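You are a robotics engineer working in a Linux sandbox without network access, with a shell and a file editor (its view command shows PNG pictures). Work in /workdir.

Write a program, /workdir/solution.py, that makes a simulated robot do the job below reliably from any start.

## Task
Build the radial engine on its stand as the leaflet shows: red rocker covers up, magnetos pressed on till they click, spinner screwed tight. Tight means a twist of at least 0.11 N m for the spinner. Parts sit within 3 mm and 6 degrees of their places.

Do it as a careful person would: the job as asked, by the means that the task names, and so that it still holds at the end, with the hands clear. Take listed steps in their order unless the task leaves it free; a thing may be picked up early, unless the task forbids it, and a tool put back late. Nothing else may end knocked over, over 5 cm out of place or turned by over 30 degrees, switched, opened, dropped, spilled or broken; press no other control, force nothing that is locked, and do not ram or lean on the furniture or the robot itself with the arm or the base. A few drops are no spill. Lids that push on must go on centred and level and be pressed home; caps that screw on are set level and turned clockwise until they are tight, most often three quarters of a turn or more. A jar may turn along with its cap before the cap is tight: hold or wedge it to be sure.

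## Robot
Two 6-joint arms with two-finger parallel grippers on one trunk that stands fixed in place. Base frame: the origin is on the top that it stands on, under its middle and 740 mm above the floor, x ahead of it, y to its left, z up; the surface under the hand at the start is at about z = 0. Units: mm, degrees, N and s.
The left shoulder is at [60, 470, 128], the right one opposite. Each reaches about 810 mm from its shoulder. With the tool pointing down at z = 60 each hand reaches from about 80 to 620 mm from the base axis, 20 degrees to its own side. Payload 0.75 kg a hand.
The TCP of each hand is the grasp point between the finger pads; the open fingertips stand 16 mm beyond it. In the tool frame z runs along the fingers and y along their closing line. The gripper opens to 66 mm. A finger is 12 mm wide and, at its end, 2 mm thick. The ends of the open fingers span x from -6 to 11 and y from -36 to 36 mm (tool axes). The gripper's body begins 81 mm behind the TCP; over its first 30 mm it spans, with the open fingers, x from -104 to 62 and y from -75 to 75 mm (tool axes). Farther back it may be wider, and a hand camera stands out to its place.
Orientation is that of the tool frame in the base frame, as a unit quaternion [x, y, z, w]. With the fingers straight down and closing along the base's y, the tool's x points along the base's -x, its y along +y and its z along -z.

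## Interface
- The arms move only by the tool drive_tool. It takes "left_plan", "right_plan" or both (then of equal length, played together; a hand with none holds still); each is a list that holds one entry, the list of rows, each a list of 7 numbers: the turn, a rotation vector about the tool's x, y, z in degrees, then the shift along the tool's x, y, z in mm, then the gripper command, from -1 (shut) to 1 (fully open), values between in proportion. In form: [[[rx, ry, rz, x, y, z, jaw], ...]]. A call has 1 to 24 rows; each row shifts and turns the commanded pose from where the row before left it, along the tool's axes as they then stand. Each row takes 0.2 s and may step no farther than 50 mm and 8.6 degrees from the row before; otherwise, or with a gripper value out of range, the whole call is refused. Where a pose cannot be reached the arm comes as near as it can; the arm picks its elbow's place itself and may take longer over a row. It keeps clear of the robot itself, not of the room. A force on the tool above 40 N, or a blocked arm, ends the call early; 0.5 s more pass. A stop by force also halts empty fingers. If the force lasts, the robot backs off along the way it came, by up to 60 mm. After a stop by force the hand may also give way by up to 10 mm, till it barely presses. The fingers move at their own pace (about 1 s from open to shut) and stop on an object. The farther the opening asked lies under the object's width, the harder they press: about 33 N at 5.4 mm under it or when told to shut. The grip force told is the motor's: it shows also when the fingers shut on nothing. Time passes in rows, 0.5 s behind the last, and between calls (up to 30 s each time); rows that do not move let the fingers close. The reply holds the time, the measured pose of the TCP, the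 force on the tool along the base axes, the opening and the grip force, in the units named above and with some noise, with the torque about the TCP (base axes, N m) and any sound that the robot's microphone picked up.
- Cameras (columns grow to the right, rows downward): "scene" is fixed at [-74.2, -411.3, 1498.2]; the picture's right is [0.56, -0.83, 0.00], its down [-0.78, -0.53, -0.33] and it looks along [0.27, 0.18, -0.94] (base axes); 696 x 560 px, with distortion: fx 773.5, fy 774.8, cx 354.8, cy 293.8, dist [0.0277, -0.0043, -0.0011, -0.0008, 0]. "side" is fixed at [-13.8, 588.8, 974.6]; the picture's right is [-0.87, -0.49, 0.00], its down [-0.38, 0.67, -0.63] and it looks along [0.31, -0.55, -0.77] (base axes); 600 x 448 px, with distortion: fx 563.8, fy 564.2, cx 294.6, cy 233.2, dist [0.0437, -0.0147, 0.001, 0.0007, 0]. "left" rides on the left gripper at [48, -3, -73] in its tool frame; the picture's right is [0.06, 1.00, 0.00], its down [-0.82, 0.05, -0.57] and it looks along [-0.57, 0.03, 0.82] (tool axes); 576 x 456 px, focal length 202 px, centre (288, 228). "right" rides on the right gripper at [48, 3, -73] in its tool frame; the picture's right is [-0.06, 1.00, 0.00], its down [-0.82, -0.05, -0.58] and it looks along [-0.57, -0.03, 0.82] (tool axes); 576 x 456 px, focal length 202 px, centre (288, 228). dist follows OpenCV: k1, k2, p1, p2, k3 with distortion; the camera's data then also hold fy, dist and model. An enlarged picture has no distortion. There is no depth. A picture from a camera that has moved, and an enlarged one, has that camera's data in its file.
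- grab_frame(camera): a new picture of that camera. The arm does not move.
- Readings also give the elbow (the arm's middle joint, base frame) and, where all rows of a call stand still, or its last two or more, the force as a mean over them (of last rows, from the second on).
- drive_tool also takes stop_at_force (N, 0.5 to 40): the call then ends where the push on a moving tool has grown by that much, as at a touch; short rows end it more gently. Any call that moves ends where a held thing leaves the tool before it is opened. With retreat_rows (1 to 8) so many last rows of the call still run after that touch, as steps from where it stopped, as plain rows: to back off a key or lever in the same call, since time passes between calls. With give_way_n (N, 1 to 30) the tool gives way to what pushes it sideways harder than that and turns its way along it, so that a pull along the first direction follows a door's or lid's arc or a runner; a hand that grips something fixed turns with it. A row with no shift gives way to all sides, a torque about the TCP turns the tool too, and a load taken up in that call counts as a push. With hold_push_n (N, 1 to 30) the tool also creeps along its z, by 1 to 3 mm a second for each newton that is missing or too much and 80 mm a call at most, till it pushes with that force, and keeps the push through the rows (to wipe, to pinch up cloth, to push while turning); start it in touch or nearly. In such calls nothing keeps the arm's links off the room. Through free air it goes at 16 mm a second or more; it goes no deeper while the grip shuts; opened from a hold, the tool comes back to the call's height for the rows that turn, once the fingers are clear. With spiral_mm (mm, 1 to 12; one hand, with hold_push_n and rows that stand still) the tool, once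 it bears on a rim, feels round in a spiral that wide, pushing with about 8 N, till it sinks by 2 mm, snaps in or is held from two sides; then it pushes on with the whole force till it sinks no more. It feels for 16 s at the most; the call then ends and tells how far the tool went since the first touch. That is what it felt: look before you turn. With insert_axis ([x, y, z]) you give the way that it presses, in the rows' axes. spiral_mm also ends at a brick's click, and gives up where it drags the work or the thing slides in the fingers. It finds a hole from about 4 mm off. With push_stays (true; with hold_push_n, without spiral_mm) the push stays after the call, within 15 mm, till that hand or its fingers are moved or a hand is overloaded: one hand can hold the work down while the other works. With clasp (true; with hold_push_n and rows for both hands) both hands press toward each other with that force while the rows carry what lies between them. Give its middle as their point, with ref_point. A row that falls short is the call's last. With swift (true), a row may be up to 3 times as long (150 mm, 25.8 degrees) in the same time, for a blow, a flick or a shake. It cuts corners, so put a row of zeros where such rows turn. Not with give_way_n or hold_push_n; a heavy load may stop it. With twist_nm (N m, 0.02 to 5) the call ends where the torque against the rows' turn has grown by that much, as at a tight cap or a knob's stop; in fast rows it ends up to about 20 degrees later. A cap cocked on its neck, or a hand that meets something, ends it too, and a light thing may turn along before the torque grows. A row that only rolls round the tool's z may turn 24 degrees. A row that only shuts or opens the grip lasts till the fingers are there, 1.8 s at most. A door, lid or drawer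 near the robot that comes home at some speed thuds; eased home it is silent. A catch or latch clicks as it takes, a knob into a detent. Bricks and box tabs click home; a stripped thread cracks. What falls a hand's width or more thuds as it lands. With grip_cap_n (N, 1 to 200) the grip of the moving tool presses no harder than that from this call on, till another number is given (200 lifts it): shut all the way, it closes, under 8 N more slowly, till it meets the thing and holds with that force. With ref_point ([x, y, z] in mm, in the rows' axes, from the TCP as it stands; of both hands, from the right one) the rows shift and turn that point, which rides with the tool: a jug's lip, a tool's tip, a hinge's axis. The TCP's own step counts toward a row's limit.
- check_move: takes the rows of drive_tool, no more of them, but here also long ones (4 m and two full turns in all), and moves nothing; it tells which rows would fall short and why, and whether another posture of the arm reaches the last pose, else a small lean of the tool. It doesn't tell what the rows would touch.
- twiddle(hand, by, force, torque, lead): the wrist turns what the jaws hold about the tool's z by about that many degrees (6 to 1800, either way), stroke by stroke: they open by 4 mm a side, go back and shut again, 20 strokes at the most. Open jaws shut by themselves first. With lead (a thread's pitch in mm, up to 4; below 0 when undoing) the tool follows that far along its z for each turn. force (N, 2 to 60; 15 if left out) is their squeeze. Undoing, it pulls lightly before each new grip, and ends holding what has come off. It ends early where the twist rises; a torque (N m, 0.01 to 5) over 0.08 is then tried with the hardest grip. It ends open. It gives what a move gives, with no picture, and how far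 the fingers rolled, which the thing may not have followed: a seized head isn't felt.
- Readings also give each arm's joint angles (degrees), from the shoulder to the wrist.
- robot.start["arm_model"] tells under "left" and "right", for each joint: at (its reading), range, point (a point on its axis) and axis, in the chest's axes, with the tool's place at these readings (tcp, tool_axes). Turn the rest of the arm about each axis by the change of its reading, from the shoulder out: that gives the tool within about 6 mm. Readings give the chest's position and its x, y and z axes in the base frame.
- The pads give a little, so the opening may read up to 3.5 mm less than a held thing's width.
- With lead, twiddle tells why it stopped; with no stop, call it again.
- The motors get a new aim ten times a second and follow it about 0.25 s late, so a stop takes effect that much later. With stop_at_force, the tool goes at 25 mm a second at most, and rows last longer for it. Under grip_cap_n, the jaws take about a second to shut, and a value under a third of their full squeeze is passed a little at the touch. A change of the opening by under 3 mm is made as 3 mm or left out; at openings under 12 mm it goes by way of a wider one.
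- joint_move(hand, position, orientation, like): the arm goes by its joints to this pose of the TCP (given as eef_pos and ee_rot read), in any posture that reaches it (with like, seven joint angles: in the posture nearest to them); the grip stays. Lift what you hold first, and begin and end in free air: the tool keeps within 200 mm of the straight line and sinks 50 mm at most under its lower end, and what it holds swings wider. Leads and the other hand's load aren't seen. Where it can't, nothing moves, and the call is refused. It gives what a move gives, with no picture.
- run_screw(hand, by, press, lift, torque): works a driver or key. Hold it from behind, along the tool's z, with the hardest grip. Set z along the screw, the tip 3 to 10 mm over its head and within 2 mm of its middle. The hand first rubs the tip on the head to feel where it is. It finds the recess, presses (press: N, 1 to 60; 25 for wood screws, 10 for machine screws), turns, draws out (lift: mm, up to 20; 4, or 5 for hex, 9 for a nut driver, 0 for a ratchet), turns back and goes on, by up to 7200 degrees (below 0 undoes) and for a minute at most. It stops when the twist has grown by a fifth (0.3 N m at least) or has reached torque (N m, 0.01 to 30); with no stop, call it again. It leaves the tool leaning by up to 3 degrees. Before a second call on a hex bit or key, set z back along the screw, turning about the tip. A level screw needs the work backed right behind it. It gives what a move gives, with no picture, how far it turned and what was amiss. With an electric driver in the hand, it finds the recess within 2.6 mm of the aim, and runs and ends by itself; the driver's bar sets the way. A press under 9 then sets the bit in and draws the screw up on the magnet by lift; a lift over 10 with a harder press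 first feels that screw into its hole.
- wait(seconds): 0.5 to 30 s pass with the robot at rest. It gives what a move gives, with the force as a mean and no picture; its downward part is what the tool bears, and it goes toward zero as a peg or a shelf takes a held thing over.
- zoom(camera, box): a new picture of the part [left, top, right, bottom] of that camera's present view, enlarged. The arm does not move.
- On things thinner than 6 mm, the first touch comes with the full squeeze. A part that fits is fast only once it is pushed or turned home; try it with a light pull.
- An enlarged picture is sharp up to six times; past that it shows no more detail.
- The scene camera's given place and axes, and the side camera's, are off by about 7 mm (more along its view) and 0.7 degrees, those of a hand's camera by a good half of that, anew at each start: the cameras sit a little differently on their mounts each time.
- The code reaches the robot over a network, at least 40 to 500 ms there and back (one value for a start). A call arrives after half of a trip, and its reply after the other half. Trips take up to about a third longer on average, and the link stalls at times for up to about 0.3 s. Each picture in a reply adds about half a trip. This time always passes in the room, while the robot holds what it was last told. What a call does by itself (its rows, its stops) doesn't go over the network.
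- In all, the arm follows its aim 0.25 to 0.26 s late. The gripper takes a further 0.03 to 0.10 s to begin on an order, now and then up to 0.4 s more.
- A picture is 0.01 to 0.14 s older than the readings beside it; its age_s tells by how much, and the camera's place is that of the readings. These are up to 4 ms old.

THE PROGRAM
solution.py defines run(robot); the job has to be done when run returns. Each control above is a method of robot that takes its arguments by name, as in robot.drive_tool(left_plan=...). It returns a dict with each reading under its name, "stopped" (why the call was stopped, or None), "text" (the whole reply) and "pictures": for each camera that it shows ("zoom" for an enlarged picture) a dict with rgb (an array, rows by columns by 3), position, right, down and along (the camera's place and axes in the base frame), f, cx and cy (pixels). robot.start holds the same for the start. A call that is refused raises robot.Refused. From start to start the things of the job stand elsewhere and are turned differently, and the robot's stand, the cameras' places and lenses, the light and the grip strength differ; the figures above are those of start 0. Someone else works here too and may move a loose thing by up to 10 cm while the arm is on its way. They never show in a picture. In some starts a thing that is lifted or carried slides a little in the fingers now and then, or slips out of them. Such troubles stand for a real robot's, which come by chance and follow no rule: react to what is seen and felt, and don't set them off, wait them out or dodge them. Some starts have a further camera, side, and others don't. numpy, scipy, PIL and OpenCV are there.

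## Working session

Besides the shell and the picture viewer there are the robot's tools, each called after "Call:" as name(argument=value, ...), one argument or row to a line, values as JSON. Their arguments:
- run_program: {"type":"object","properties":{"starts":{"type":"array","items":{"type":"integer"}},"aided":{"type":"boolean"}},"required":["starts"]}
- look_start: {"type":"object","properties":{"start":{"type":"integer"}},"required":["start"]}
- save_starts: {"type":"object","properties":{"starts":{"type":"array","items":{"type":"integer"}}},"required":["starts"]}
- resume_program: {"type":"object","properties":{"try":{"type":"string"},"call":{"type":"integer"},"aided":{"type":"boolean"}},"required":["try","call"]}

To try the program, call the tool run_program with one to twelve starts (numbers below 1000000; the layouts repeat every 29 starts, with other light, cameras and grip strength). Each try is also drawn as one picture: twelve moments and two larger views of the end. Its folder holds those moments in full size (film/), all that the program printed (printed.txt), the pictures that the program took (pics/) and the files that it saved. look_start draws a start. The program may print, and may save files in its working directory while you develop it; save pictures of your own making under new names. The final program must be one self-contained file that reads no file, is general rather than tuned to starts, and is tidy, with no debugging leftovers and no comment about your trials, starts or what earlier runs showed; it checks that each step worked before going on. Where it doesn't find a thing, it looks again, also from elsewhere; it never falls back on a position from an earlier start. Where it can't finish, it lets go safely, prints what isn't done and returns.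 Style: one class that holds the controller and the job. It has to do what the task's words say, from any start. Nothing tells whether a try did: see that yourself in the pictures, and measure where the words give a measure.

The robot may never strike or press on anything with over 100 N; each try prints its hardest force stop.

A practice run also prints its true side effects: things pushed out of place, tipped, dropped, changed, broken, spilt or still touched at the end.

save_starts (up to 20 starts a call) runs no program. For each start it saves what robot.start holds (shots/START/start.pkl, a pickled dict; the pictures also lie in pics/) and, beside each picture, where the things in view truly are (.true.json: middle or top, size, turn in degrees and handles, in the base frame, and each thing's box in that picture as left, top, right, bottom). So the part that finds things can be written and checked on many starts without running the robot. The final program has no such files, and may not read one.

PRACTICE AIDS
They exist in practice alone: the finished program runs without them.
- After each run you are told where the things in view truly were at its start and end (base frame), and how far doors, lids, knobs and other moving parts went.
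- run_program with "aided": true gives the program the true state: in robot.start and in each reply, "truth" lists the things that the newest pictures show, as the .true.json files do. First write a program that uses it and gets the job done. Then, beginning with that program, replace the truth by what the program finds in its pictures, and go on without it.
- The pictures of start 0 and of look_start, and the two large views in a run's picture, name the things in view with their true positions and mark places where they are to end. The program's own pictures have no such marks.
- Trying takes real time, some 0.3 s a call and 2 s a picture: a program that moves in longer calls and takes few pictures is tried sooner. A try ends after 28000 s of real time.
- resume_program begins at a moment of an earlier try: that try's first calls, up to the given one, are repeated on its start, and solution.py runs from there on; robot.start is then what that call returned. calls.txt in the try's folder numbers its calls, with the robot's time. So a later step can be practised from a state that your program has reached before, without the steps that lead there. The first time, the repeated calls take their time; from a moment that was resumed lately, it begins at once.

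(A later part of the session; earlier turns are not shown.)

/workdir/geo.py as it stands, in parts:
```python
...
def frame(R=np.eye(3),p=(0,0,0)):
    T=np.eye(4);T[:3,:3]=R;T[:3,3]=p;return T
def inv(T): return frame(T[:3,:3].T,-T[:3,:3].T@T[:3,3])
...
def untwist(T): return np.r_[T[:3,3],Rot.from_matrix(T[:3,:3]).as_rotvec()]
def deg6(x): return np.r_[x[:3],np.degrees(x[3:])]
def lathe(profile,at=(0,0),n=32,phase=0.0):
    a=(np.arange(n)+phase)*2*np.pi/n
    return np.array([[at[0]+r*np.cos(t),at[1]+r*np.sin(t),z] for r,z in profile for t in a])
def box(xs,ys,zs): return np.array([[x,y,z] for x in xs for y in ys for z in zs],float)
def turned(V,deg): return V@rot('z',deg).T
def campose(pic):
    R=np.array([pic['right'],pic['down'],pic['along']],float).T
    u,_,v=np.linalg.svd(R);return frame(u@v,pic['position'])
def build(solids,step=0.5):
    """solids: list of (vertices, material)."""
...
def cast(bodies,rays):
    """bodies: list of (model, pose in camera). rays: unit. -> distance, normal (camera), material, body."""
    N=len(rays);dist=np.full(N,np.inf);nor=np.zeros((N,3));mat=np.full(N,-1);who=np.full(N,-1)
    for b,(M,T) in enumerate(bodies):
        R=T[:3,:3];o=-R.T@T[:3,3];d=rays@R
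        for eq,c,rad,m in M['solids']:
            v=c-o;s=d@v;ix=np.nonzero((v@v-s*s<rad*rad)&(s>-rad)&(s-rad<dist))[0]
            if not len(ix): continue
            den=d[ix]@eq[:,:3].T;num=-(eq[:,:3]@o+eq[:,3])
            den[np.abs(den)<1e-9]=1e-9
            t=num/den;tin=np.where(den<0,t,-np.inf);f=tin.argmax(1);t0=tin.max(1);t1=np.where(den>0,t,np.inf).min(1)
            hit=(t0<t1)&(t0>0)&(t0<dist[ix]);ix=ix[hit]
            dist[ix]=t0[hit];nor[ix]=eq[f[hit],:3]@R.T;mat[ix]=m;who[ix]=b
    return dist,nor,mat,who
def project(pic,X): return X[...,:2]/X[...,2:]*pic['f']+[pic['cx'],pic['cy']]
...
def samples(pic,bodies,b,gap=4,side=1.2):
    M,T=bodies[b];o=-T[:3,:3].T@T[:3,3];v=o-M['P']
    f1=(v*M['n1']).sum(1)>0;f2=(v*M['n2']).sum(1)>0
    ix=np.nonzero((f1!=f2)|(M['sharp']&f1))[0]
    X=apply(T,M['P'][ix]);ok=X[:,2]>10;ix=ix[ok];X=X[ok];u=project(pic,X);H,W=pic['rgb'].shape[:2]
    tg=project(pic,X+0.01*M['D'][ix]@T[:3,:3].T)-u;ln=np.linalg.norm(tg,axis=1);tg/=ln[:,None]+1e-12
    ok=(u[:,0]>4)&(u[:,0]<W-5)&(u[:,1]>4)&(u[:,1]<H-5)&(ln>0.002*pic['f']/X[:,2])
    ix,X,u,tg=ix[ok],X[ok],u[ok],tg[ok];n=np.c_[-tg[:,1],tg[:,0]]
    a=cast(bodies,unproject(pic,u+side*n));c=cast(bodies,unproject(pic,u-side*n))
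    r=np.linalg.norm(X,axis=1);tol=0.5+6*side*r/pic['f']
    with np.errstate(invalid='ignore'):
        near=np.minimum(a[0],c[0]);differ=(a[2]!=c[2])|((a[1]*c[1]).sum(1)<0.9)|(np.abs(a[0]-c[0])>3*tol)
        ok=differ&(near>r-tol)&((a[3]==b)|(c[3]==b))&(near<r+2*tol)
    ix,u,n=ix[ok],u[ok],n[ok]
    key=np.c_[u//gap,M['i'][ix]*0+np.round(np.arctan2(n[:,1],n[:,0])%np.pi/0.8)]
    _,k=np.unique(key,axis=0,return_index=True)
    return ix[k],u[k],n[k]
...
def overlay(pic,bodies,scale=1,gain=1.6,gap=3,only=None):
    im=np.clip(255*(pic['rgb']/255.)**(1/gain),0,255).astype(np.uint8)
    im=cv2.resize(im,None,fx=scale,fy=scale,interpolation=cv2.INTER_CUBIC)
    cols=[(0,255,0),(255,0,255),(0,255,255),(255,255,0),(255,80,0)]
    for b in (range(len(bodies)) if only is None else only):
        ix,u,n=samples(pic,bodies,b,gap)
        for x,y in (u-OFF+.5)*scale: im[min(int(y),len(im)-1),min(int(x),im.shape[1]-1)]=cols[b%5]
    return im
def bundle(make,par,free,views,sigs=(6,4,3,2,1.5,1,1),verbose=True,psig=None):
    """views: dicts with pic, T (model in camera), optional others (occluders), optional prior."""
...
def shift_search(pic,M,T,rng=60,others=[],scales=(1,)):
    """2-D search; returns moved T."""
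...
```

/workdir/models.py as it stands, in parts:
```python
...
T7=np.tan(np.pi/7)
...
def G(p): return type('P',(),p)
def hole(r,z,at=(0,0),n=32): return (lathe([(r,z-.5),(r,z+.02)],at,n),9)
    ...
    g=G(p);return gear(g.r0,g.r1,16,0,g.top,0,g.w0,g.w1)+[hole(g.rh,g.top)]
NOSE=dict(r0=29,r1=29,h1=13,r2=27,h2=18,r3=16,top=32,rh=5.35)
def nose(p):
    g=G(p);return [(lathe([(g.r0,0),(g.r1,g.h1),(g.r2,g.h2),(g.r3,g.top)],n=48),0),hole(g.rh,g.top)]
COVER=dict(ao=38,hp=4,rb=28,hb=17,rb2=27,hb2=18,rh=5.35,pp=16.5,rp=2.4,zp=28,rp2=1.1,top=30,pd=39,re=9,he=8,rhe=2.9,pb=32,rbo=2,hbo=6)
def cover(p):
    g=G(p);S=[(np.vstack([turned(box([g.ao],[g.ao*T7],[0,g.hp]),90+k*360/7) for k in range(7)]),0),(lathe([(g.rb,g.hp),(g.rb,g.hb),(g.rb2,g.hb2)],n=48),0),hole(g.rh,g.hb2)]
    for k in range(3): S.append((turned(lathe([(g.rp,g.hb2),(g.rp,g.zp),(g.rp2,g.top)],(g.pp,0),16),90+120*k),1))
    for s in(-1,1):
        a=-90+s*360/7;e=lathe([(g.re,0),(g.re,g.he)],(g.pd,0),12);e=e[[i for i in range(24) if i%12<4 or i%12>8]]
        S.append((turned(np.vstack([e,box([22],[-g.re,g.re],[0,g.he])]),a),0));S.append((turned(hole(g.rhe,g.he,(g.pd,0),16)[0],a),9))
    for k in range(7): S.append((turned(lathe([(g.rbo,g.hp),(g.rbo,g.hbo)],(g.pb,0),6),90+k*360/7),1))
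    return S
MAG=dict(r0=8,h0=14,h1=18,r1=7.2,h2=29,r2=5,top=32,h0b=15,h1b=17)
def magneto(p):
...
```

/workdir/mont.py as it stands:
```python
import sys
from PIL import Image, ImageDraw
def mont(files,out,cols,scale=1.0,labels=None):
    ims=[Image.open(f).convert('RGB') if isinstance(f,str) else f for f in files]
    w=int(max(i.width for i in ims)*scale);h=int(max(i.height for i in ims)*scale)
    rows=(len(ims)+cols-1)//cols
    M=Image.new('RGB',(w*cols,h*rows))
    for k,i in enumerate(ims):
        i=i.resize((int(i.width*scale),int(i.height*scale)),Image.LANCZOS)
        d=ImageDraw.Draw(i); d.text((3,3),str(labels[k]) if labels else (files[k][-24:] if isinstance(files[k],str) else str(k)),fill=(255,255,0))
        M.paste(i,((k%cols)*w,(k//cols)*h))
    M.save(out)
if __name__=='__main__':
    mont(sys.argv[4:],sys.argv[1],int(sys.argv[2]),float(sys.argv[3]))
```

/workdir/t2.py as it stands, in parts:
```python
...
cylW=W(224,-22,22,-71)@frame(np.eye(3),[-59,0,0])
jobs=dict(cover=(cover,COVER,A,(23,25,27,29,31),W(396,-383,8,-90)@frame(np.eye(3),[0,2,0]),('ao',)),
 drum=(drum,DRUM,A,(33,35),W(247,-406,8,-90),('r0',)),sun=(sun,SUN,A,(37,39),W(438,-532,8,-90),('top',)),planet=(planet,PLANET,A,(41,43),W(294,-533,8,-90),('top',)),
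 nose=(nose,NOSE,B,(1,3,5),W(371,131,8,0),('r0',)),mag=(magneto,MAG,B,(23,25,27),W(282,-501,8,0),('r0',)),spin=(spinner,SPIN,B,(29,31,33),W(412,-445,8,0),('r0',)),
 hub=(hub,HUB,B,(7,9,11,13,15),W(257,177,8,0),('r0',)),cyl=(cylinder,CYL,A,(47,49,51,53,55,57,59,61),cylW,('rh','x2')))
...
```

View /workdir/v/a.png

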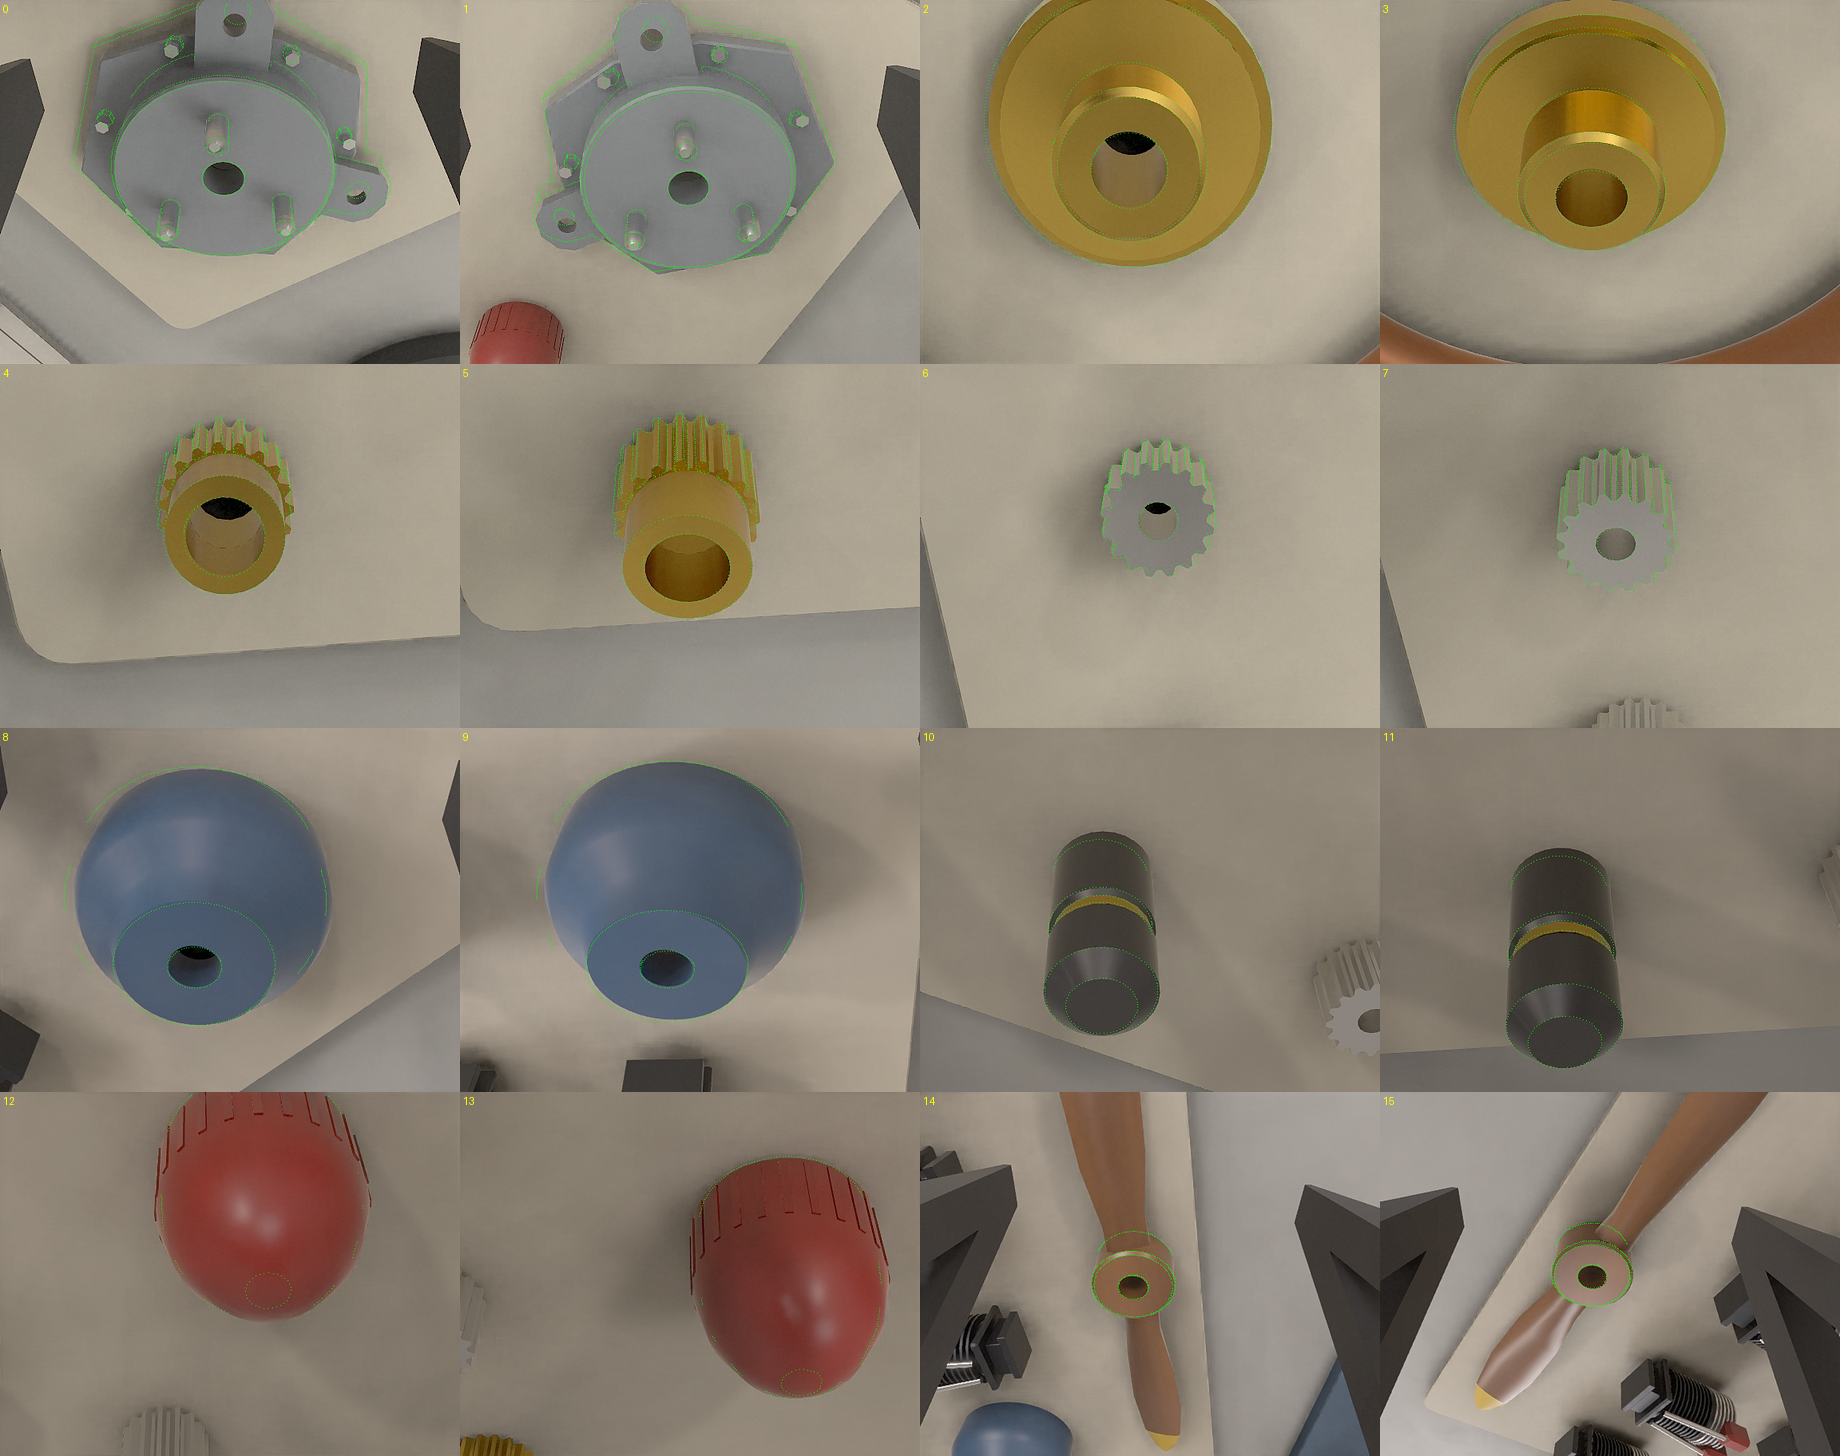

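```bash
cd /workdir; python3 - <<'E'
s=open('geo.py').read()
s=s.replace("mat=np.full(N,-1);who=np.full(N,-1)","mat=np.full(N,-1);who=np.full(N,-1);sol=np.full(N,-1)")
s=s.replace("for eq,c,rad,m in M['solids']:\n            v=c-o","for k,(eq,c,rad,m) in enumerate(M['solids']):\n            v=c-o")
s=s.replace("who[ix]=b\n    return dist,nor,mat,who","who[ix]=b;sol[ix]=k\n    return dist,nor,mat,who,sol")
s=s.replace("ok=differ&(near>r-tol)&((a[3]==b)|(c[3]==b))&(near<r+2*tol)","oa=(a[3]==b)&(a[4]==M['k'][ix]);oc=(c[3]==b)&(c[4]==M['k'][ix])\n        ok=differ&(oa|oc)&(oa|(a[0]>r-tol))&(oc|(c[0]>r-tol))")
open('geo.py','w').write(s)
s=open('models.py').read()
s=s.replace("COVER=dict(ao=38,hp=4,","COVER=dict(zb=4,ao=38,hp=8,").replace("[0,g.hp]","[g.zb,g.hp]").replace("[(g.re,0),(g.re,g.he)]","[(g.re,g.zb),(g.re,g.he)]").replace("[-g.re,g.re],[0,g.he]","[-g.re,g.re],[g.zb,g.he]").replace("he=8,","he=10.5,").replace("hbo=6","hbo=10.5").replace("rb=28,","rb=27,").replace("rb2=27,","rb2=26,")
s=s.replace("MAG=dict(r0=8,h0=14,h1=18,r1=7.2,h2=29,r2=5,top=32,h0b=15,h1b=17)","MAG=dict(r0=8,h0=15.5,h1=19.5,r1=7.2,h2=31,r2=5,top=34,h0b=16.5,h1b=18.7)")
s=s.replace("NOSE=dict(r0=29,r1=29,h1=13,r2=27,h2=18,r3=16,","NOSE=dict(r0=29,r1=28.5,h1=12,r2=26.5,h2=17,r3=15,")
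open('models.py','w').write(s)
E
cat > t3.py <<'E'
from t2 import *
ims=[]
for name in sys.argv[1:]:
    make,P,L,idx,Wd,fix=jobs[name];M=build(make(P));views=[]
    for i in idx:
        pic=L[i]['pic'];T=inv(campose(pic))@Wd
        T,s=shift_search(pic,M,T,110 if name in('spin','hub','cyl') else 80,scales=(.92,.96,1,1.04,1.08));views.append(dict(pic=pic,T=T))
    free=[k for k in P if k not in fix and not(name=='cover' and k=='hb2')]
    bundle(make,P,[],views,(6,4,3),verbose=False)
    P=bundle(make,P,free,views,(6,5,4,3,3,2,2,1.5,1.5,1,1),psig={k:.25 for k in free});print(name)
    M=build(make(P));pickle.dump((P,views),open(f'v/{name}1.pkl','wb'))
    for v in views:
        O=campose(v['pic'])@v['T'];print('   at',O[:3,3],'up',np.degrees(O[:2,2]),'dist',round(np.linalg.norm(v['T'][:3,3]),1))
    for v in views[-2:]: ims.append(Image.fromarray(overlay(v['pic'],[(M,v['T'])],gap=3)))
mont(ims,'v/a.png',4,.8)
E
time python3 t3.py cover drum sun planet nose mag spin hub
```

```text
zb=7.14(0.05) hp=6.86(0.04) rb=29.59(0.01) hb=17.23(0.03) rb2=28.15(0.25) rh=5.40(0.01) pp=18.16(0.01) rp=2.64(0.01) zp=28.04(0.05) rp2=1.23(0.02) top=30.24(0.05) pd=39.82(0.02) re=9.32(0.01) he=10.82(0.04) rhe=2.77(0.01) pb=34.71(0.02) rbo=1.78(0.01) hbo=8.73(0.05)
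[[0.75 0.64 0.7  0.73 0.69]
 [0.83 0.82 0.81 0.79 0.81]]
cover
   at [ 389.88 -384.69    5.  ] up [ 1.15 -0.34] dist 273.2
   at [ 392.71 -385.53    6.77] up [ 1.46 -0.16] dist 168.6
   at [ 394.18 -385.49    6.52] up [ 1.56 -0.05] dist 165.2
   at [ 395.08 -386.92    7.37] up [1.63 0.19] dist 159.3
   at [ 394.72 -383.67    6.83] up [ 1.43 -0.31] dist 178.1
h0=6.19(0.06) r1=20.10(0.01) h1=8.69(0.06) r2=10.99(0.01) h2=21.22(0.08) r3=10.02(0.01) top=22.31(0.08) rh=5.35(0.01)
[[0.4  0.56]
 [0.89 0.89]]
drum
   at [ 239.76 -409.04   10.69] up [1.55 0.  ] dist 156.0
   at [ 240.78 -408.94    9.76] up [1.36 0.09] dist 141.0
r0=7.82(0.04) r1=8.78(0.04) h=11.93(0.03) r2=7.54(0.04) rh=4.95(0.03) w0=1.01(0.01) w1=0.41(0.01)
[[0.75 0.64]
 [0.83 0.85]]
sun
   at [ 428.8  -532.1    17.65] up [ 1.46 -0.58] dist 147.7
   at [ 428.66 -531.71   14.32] up [ 0.53 -0.7 ] dist 131.7
r0=7.02(0.05) r1=8.05(0.05) rh=2.68(0.02) w0=1.05(0.01) w1=0.42(0.01)
[[0.53 0.38]
 [0.85 0.86]]
planet
   at [ 287.42 -531.96    9.7 ] up [ 1.53 -0.81] dist 156.1
   at [ 288.04 -531.85    8.91] up [ 1.57 -0.85] dist 141.3
r1=29.39(0.03) h1=12.22(0.12) r2=26.97(0.07) h2=19.14(0.13) r3=16.23(0.02) top=33.09(0.09) rh=5.37(0.02)
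[[0.4  0.4  0.4 ]
 [0.91 0.9  0.9 ]]
nose
   at [375.91 124.89   4.52] up [-3.1  -0.22] dist 170.6
   at [370.94 123.22   6.79] up [-2.73 -0.07] dist 160.9
   at [367.63 127.9    4.68] up [-2.4  -0.53] dist 173.3
h0=18.62(0.07) h1=20.59(0.07) r1=6.78(0.17) h2=30.97(0.09) r2=5.02(0.01) top=34.13(0.10) h0b=16.60(0.25) h1b=19.03(0.20)
[[0.63 0.65 0.63]
 [0.83 0.87 0.87]]
mag
   at [ 277.85 -502.1     9.24] up [ 0.52 -0.03] dist 159.0
   at [ 275.22 -503.95    8.23] up [1.09 0.92] dist 160.4
   at [ 274.1  -503.6     8.62] up [1.66 1.23] dist 160.1
r1=14.25(0.03) r2=12.55(0.03) r3=9.82(0.04) r4=5.64(0.25) r5=3.31(0.02) h0=12.72(0.15) top=33.73(0.16)
[[0.66 0.75 0.8 ]
 [0.8  0.79 0.82]]
spin
   at [ 410.98 -442.96   12.94] up [-3.38 -0.51] dist 156.3
   at [ 408.72 -443.55   10.67] up [-0.34  2.8 ] dist 148.7
   at [ 412.74 -442.69   10.02] up [-6.   -0.46] dist 162.4
h0=13.20(0.25) r1=15.13(0.07) top=16.88(0.16) rh=5.42(0.03)
[[0.53 0.69 0.55 0.57 0.49]
 [0.85 0.87 0.87 0.83 0.84]]
hub
   at [258.07 178.76   3.51] up [-1.81  0.16] dist 202.1
   at [254.99 178.09   4.29] up [-2.04  0.95] dist 149.3
   at [254.09 171.31   1.52] up [-1.85 -1.24] dist 171.9
   at [259.29 170.01   4.74] up [-0.42  0.39] dist 171.5
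   at [251.47 181.58  -1.19] up [-2.91 -2.22] dist 169.4
real	0m41.784s
user	0m36.817s
sys	0m4.358s
```

View /workdir/v/a.png

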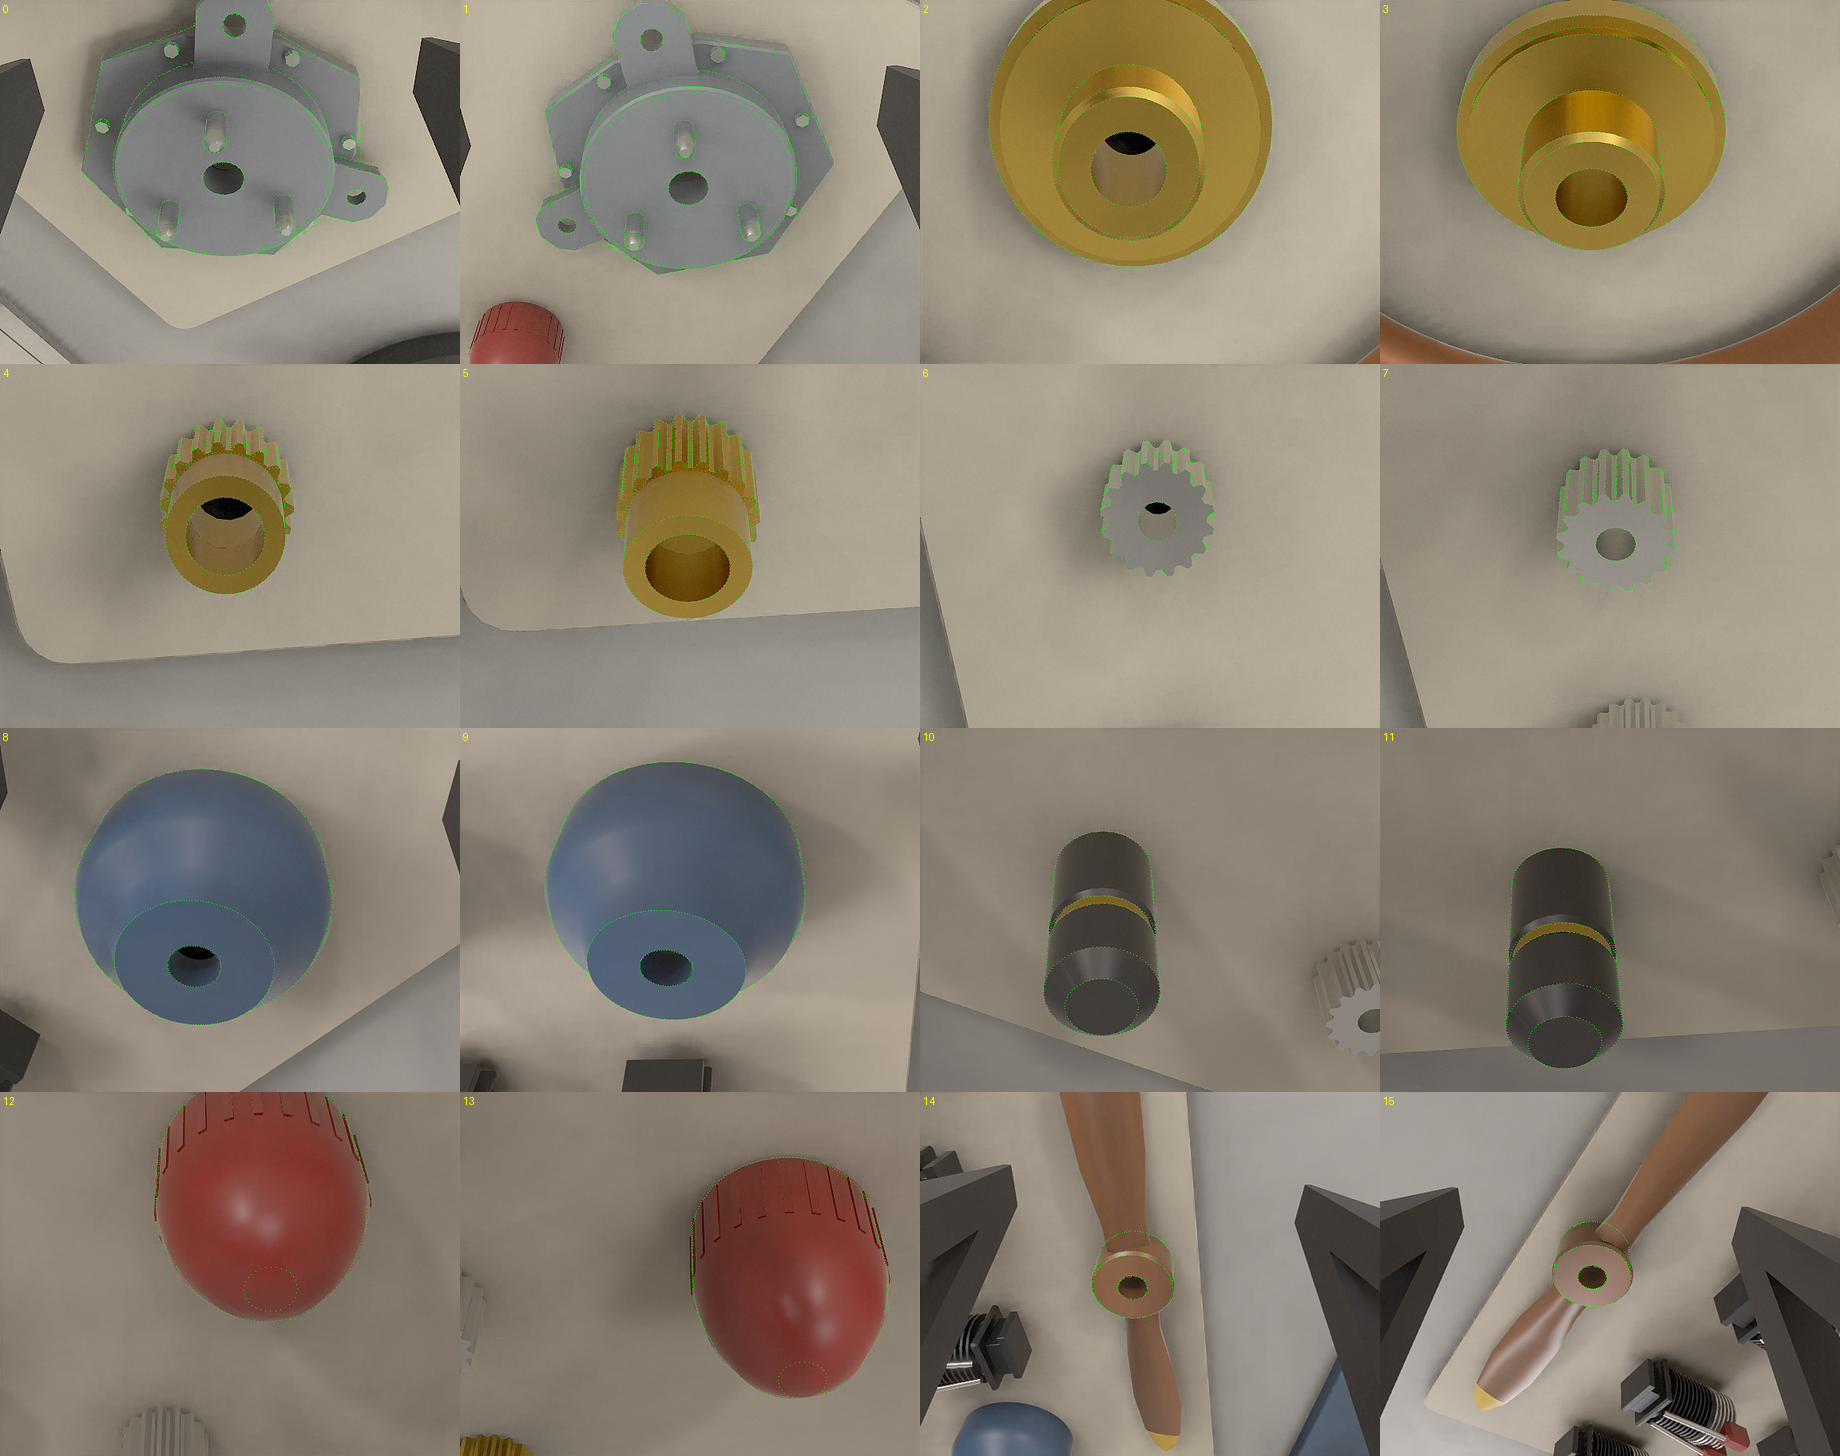

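```bash
cd /workdir; python3 - <<'E'
s=open('models.py').read()
a=s.index('COVER=');b=s.index('MAG=')
s=s[:a]+'''COVER=dict(zb=2.5,ao=38,hp0=6,ao2=37.2,hp=7,rb=29,hb=17,rb2=28,hb2=18,rh=5.3,pp=17.8,rp=2.55,zp=27.7,rp2=1.2,top=30,pd=39,re=9.1,he=10.8,rhe=2.8,pb=34,rbo=1.75,hbo=8.8)
def cover(p):
    g=G(p);S=[(np.vstack([turned(np.array([[g.ao,g.ao*T7,g.zb],[g.ao,g.ao*T7,g.hp0],[g.ao2,g.ao2*T7,g.hp]]),90+k*360/7) for k in range(7)]),0),(lathe([(g.rb,g.hp),(g.rb,g.hb),(g.rb2,g.hb2)],n=48),0),hole(g.rh,g.hb2)]
    for k in range(3): S.append((turned(lathe([(g.rp,g.hb2),(g.rp,g.zp),(g.rp2,g.top)],(g.pp,0),16),90+120*k),1))
    for s in(-1,1):
        a=-90+s*360/7;e=lathe([(g.re,g.hp),(g.re,g.he)],(g.pd,0),12);e=e[[i for i in range(24) if i%12<4 or i%12>8]]
        S.append((turned(np.vstack([e,box([22],[-g.re,g.re],[g.hp,g.he])]),a),0));S.append((turned(hole(g.rhe,g.he,(g.pd,0),16)[0],a),9))
    for k in range(7): S.append((turned(lathe([(g.rbo,g.hp),(g.rbo,g.hbo)],(g.pb,0),6),90+k*360/7),1))
    return S
'''+s[b:]
open('models.py','w').write(s)
s=open('t2.py').read().replace("[0,2,0]),('ao',)","[0,2,0]),('pd',)");open('t2.py','w').write(s)
s=open('t3.py').read().replace("for v in views[-2:]","for v in (views[-2:] if name!='cyl' else [views[k] for k in (0,3,5,7)])").replace("mont(ims,'v/a.png',4,.8)","mont(ims,'v/a.png',3,1)").replace("gap=3","gap=3,gain=2");open('t3.py','w').write(s)
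E
time python3 t3.py cover cyl
```

```text
zb=3.70(0.25) ao=35.21(0.25) hp0=6.32(0.25) ao2=37.15(0.02) hp=7.82(0.03) rb=29.02(0.02) hb=16.83(0.24) rb2=28.97(0.01) rh=5.28(0.02) pp=17.80(0.01) rp=2.54(0.01) zp=28.44(0.05) rp2=1.21(0.02) top=30.54(0.04) re=9.13(0.01) he=11.53(0.03) rhe=2.72(0.01) pb=33.99(0.02) rbo=1.77(0.01) hbo=9.48(0.04)
[[0.79 0.69 0.76 0.77 0.74]
 [0.83 0.82 0.8  0.79 0.8 ]]
cover
   at [ 388.77 -384.6     9.58] up [ 1.12 -0.33] dist 268.5
   at [ 391.57 -385.39    9.09] up [ 1.52 -0.2 ] dist 166.0
   at [ 392.15 -385.38    8.37] up [ 1.61 -0.06] dist 162.5
   at [ 394.02 -388.4     9.28] up [1.72 0.2 ] dist 156.8
   at [ 393.82 -382.06    9.09] up [ 1.5  -0.33] dist 175.2
x0=29.80(0.02) x1=32.72(0.02) w0=10.92(0.02) u0=7.60(0.03) wn=8.06(0.02) un=7.43(0.03) x3=41.38(0.02) w2=11.70(0.02) u2=11.51(0.02) rb=13.54(0.01) x4=65.58(0.03) x5=78.01(0.04) x6=84.38(0.04) r6=7.03(0.03) kx0=72.56(0.03) kx1=88.76(0.04) ky0=2.99(0.01) ky1=12.09(0.01) kz0=5.64(0.03) kz1=16.50(0.02) kc=2.01(0.01) px0=41.31(0.06) py0=4.32(0.16) pz0=13.26(0.18) py1=7.62(0.25) pz1=15.09(0.25) pr=0.05(0.18)
[[0.68 0.66 0.65 0.7  0.66 0.86 0.66 0.71]
 [0.8  0.83 0.83 0.81 0.81 0.77 0.84 0.82]]
cyl
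   at [200.44  24.43  23.86] up [1.49 1.55] dist 155.2
   at [201.5   25.26  22.58] up [1.3  1.93] dist 160.0
   at [202.37  21.65  23.55] up [1.7 1.7] dist 164.6
   at [202.63  22.15  21.82] up [1.29 2.05] dist 183.5
   at [205.11  20.67  22.73] up [1.23 1.64] dist 176.7
   at [207.2   21.64  19.35] up [0.69 3.01] dist 195.9
   at [208.25  22.15  22.97] up [0.87 1.18] dist 171.5
   at [208.09  22.96  20.17] up [-0.18  2.88] dist 185.1
real	0m49.402s
user	0m42.991s
sys	0m6.782s
```

View /workdir/v/a.png

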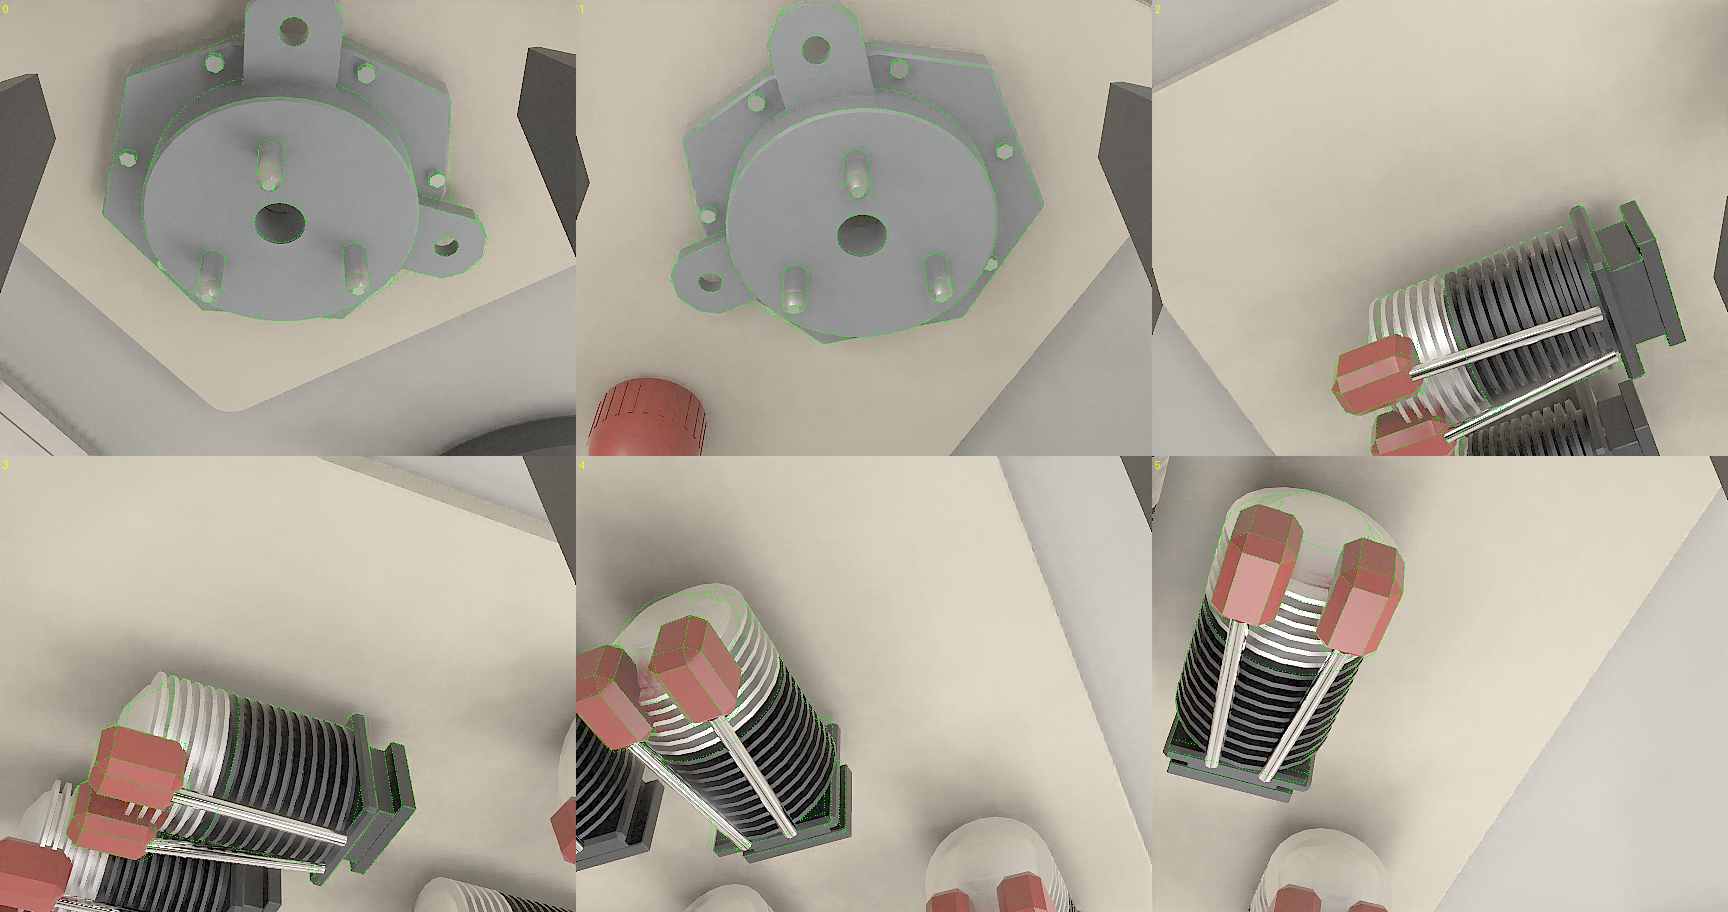

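```bash
cd /workdir; cat >> models.py <<'E'
FING=dict(xa=-2.5,xb=7.5,t0=1.5,y0=0,xc=-14,xd=25,y1=4.5,y2=20,y3=20,wz=-1,wx=2.5,wa=-5.5,wb=15.5,wz2=-1,wx2=2.5)
ZF=-32
def finger(p,s,half):
    """two bars of one finger, from the tip at z=16 back to z=ZF"""
    g=G(p)
    def yin(z): return g.y0+(g.y1-g.y0)*(16-z)/(16-ZF)
    def yout(z): return g.y0+g.t0+(g.y2-g.y0-g.t0)*(16-z)/(16-ZF)
    def xf(z): return g.xb+(g.xd-g.xb)*(16-z)/(16-ZF)
    def xk(z): return g.xa+(g.xc-g.xa)*(16-z)/(16-ZF)
    def bar(pts): return np.array([[x,s*(half+y(z)),z] for x,z in pts for y in(yin,yout)])
    return [(bar([(g.xa,16),(g.xb,16),(xf(g.wz),g.wz),(xk(g.wz),g.wz)]),0),(bar([(g.wx,g.wz),(xf(g.wz),g.wz),(g.xd,ZF),(g.wb,ZF)]),0),(bar([(g.wx,g.wz),(xk(g.wz),g.wz),(g.xc,ZF),(g.wa,ZF)]),0)]
def fingers(p,width): return finger(p,1,width/2)+finger(p,-1,width/2)
E
cat > t4.py <<'E'
from models import *
import pickle
from PIL import Image
from mont import mont
B=pickle.load(open('runs/006_start24/log.pkl','rb'))
tool=lambda r,h:frame(Rot.from_quat(r[h+'_ee_rot']).as_matrix(),r[h+'_eef_pos'])
ims=[];views=[]
P=dict(FING)
for i in (38,39,49,52,55,58,61):
    l=B[i];pic=l['pic'];T=inv(campose(pic))@tool(l['read'],'right');M=build(fingers(P,32.9))
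    T,s=shift_search(pic,M,T,80 if i>40 else 30,scales=(.92,.96,1,1.04,1.08));views.append(dict(pic=pic,T=T))
mk=lambda p:fingers(p,32.9)
bundle(mk,P,[],views,(8,6,4))
P=bundle(mk,P,[k for k in P if k not in('y3','wz2','wx2','xa','y0')],views,(8,6,6,4,4,3,3,2,2,1.5,1),psig={k:1 for k in P})
M=build(mk(P))
mont([Image.fromarray(overlay(v['pic'],[(M,v['T'])],gap=3,gain=2)) for v in views[:6]],'v/a.png',3,.9)
for v,i in zip(views[:2],(38,39)): print(deg6(untwist(inv(v['T']))),deg6(untwist(inv(tool(B[i]['read'],'right'))@campose(v['pic']))))
E
python3 t4.py
```

```text
[[2.   2.47 1.4  1.93 1.62 2.34 3.02]
 [0.86 0.73 0.9  0.88 0.85 0.8  0.78]]
xb=7.72(0.07) t0=0.45(0.07) xc=-15.01(0.11) xd=25.54(0.10) y1=3.69(0.04) y2=17.87(0.05) wz=-6.44(0.07) wx=1.82(0.07) wa=-4.98(0.09) wb=16.39(0.10)
[[1.   0.65 0.64 1.06 0.99 0.97 1.07]
 [0.58 0.54 0.77 0.58 0.61 0.51 0.39]]
[ 55.46   9.37 -68.47 -29.11 -33.73  90.22] [ 48.54   3.61 -72.48 -26.83 -28.57  90.2 ]
[ 49.55   4.78 -70.41 -28.11 -29.07  90.34] [ 48.54   3.61 -72.48 -26.83 -28.57  90.21]
```

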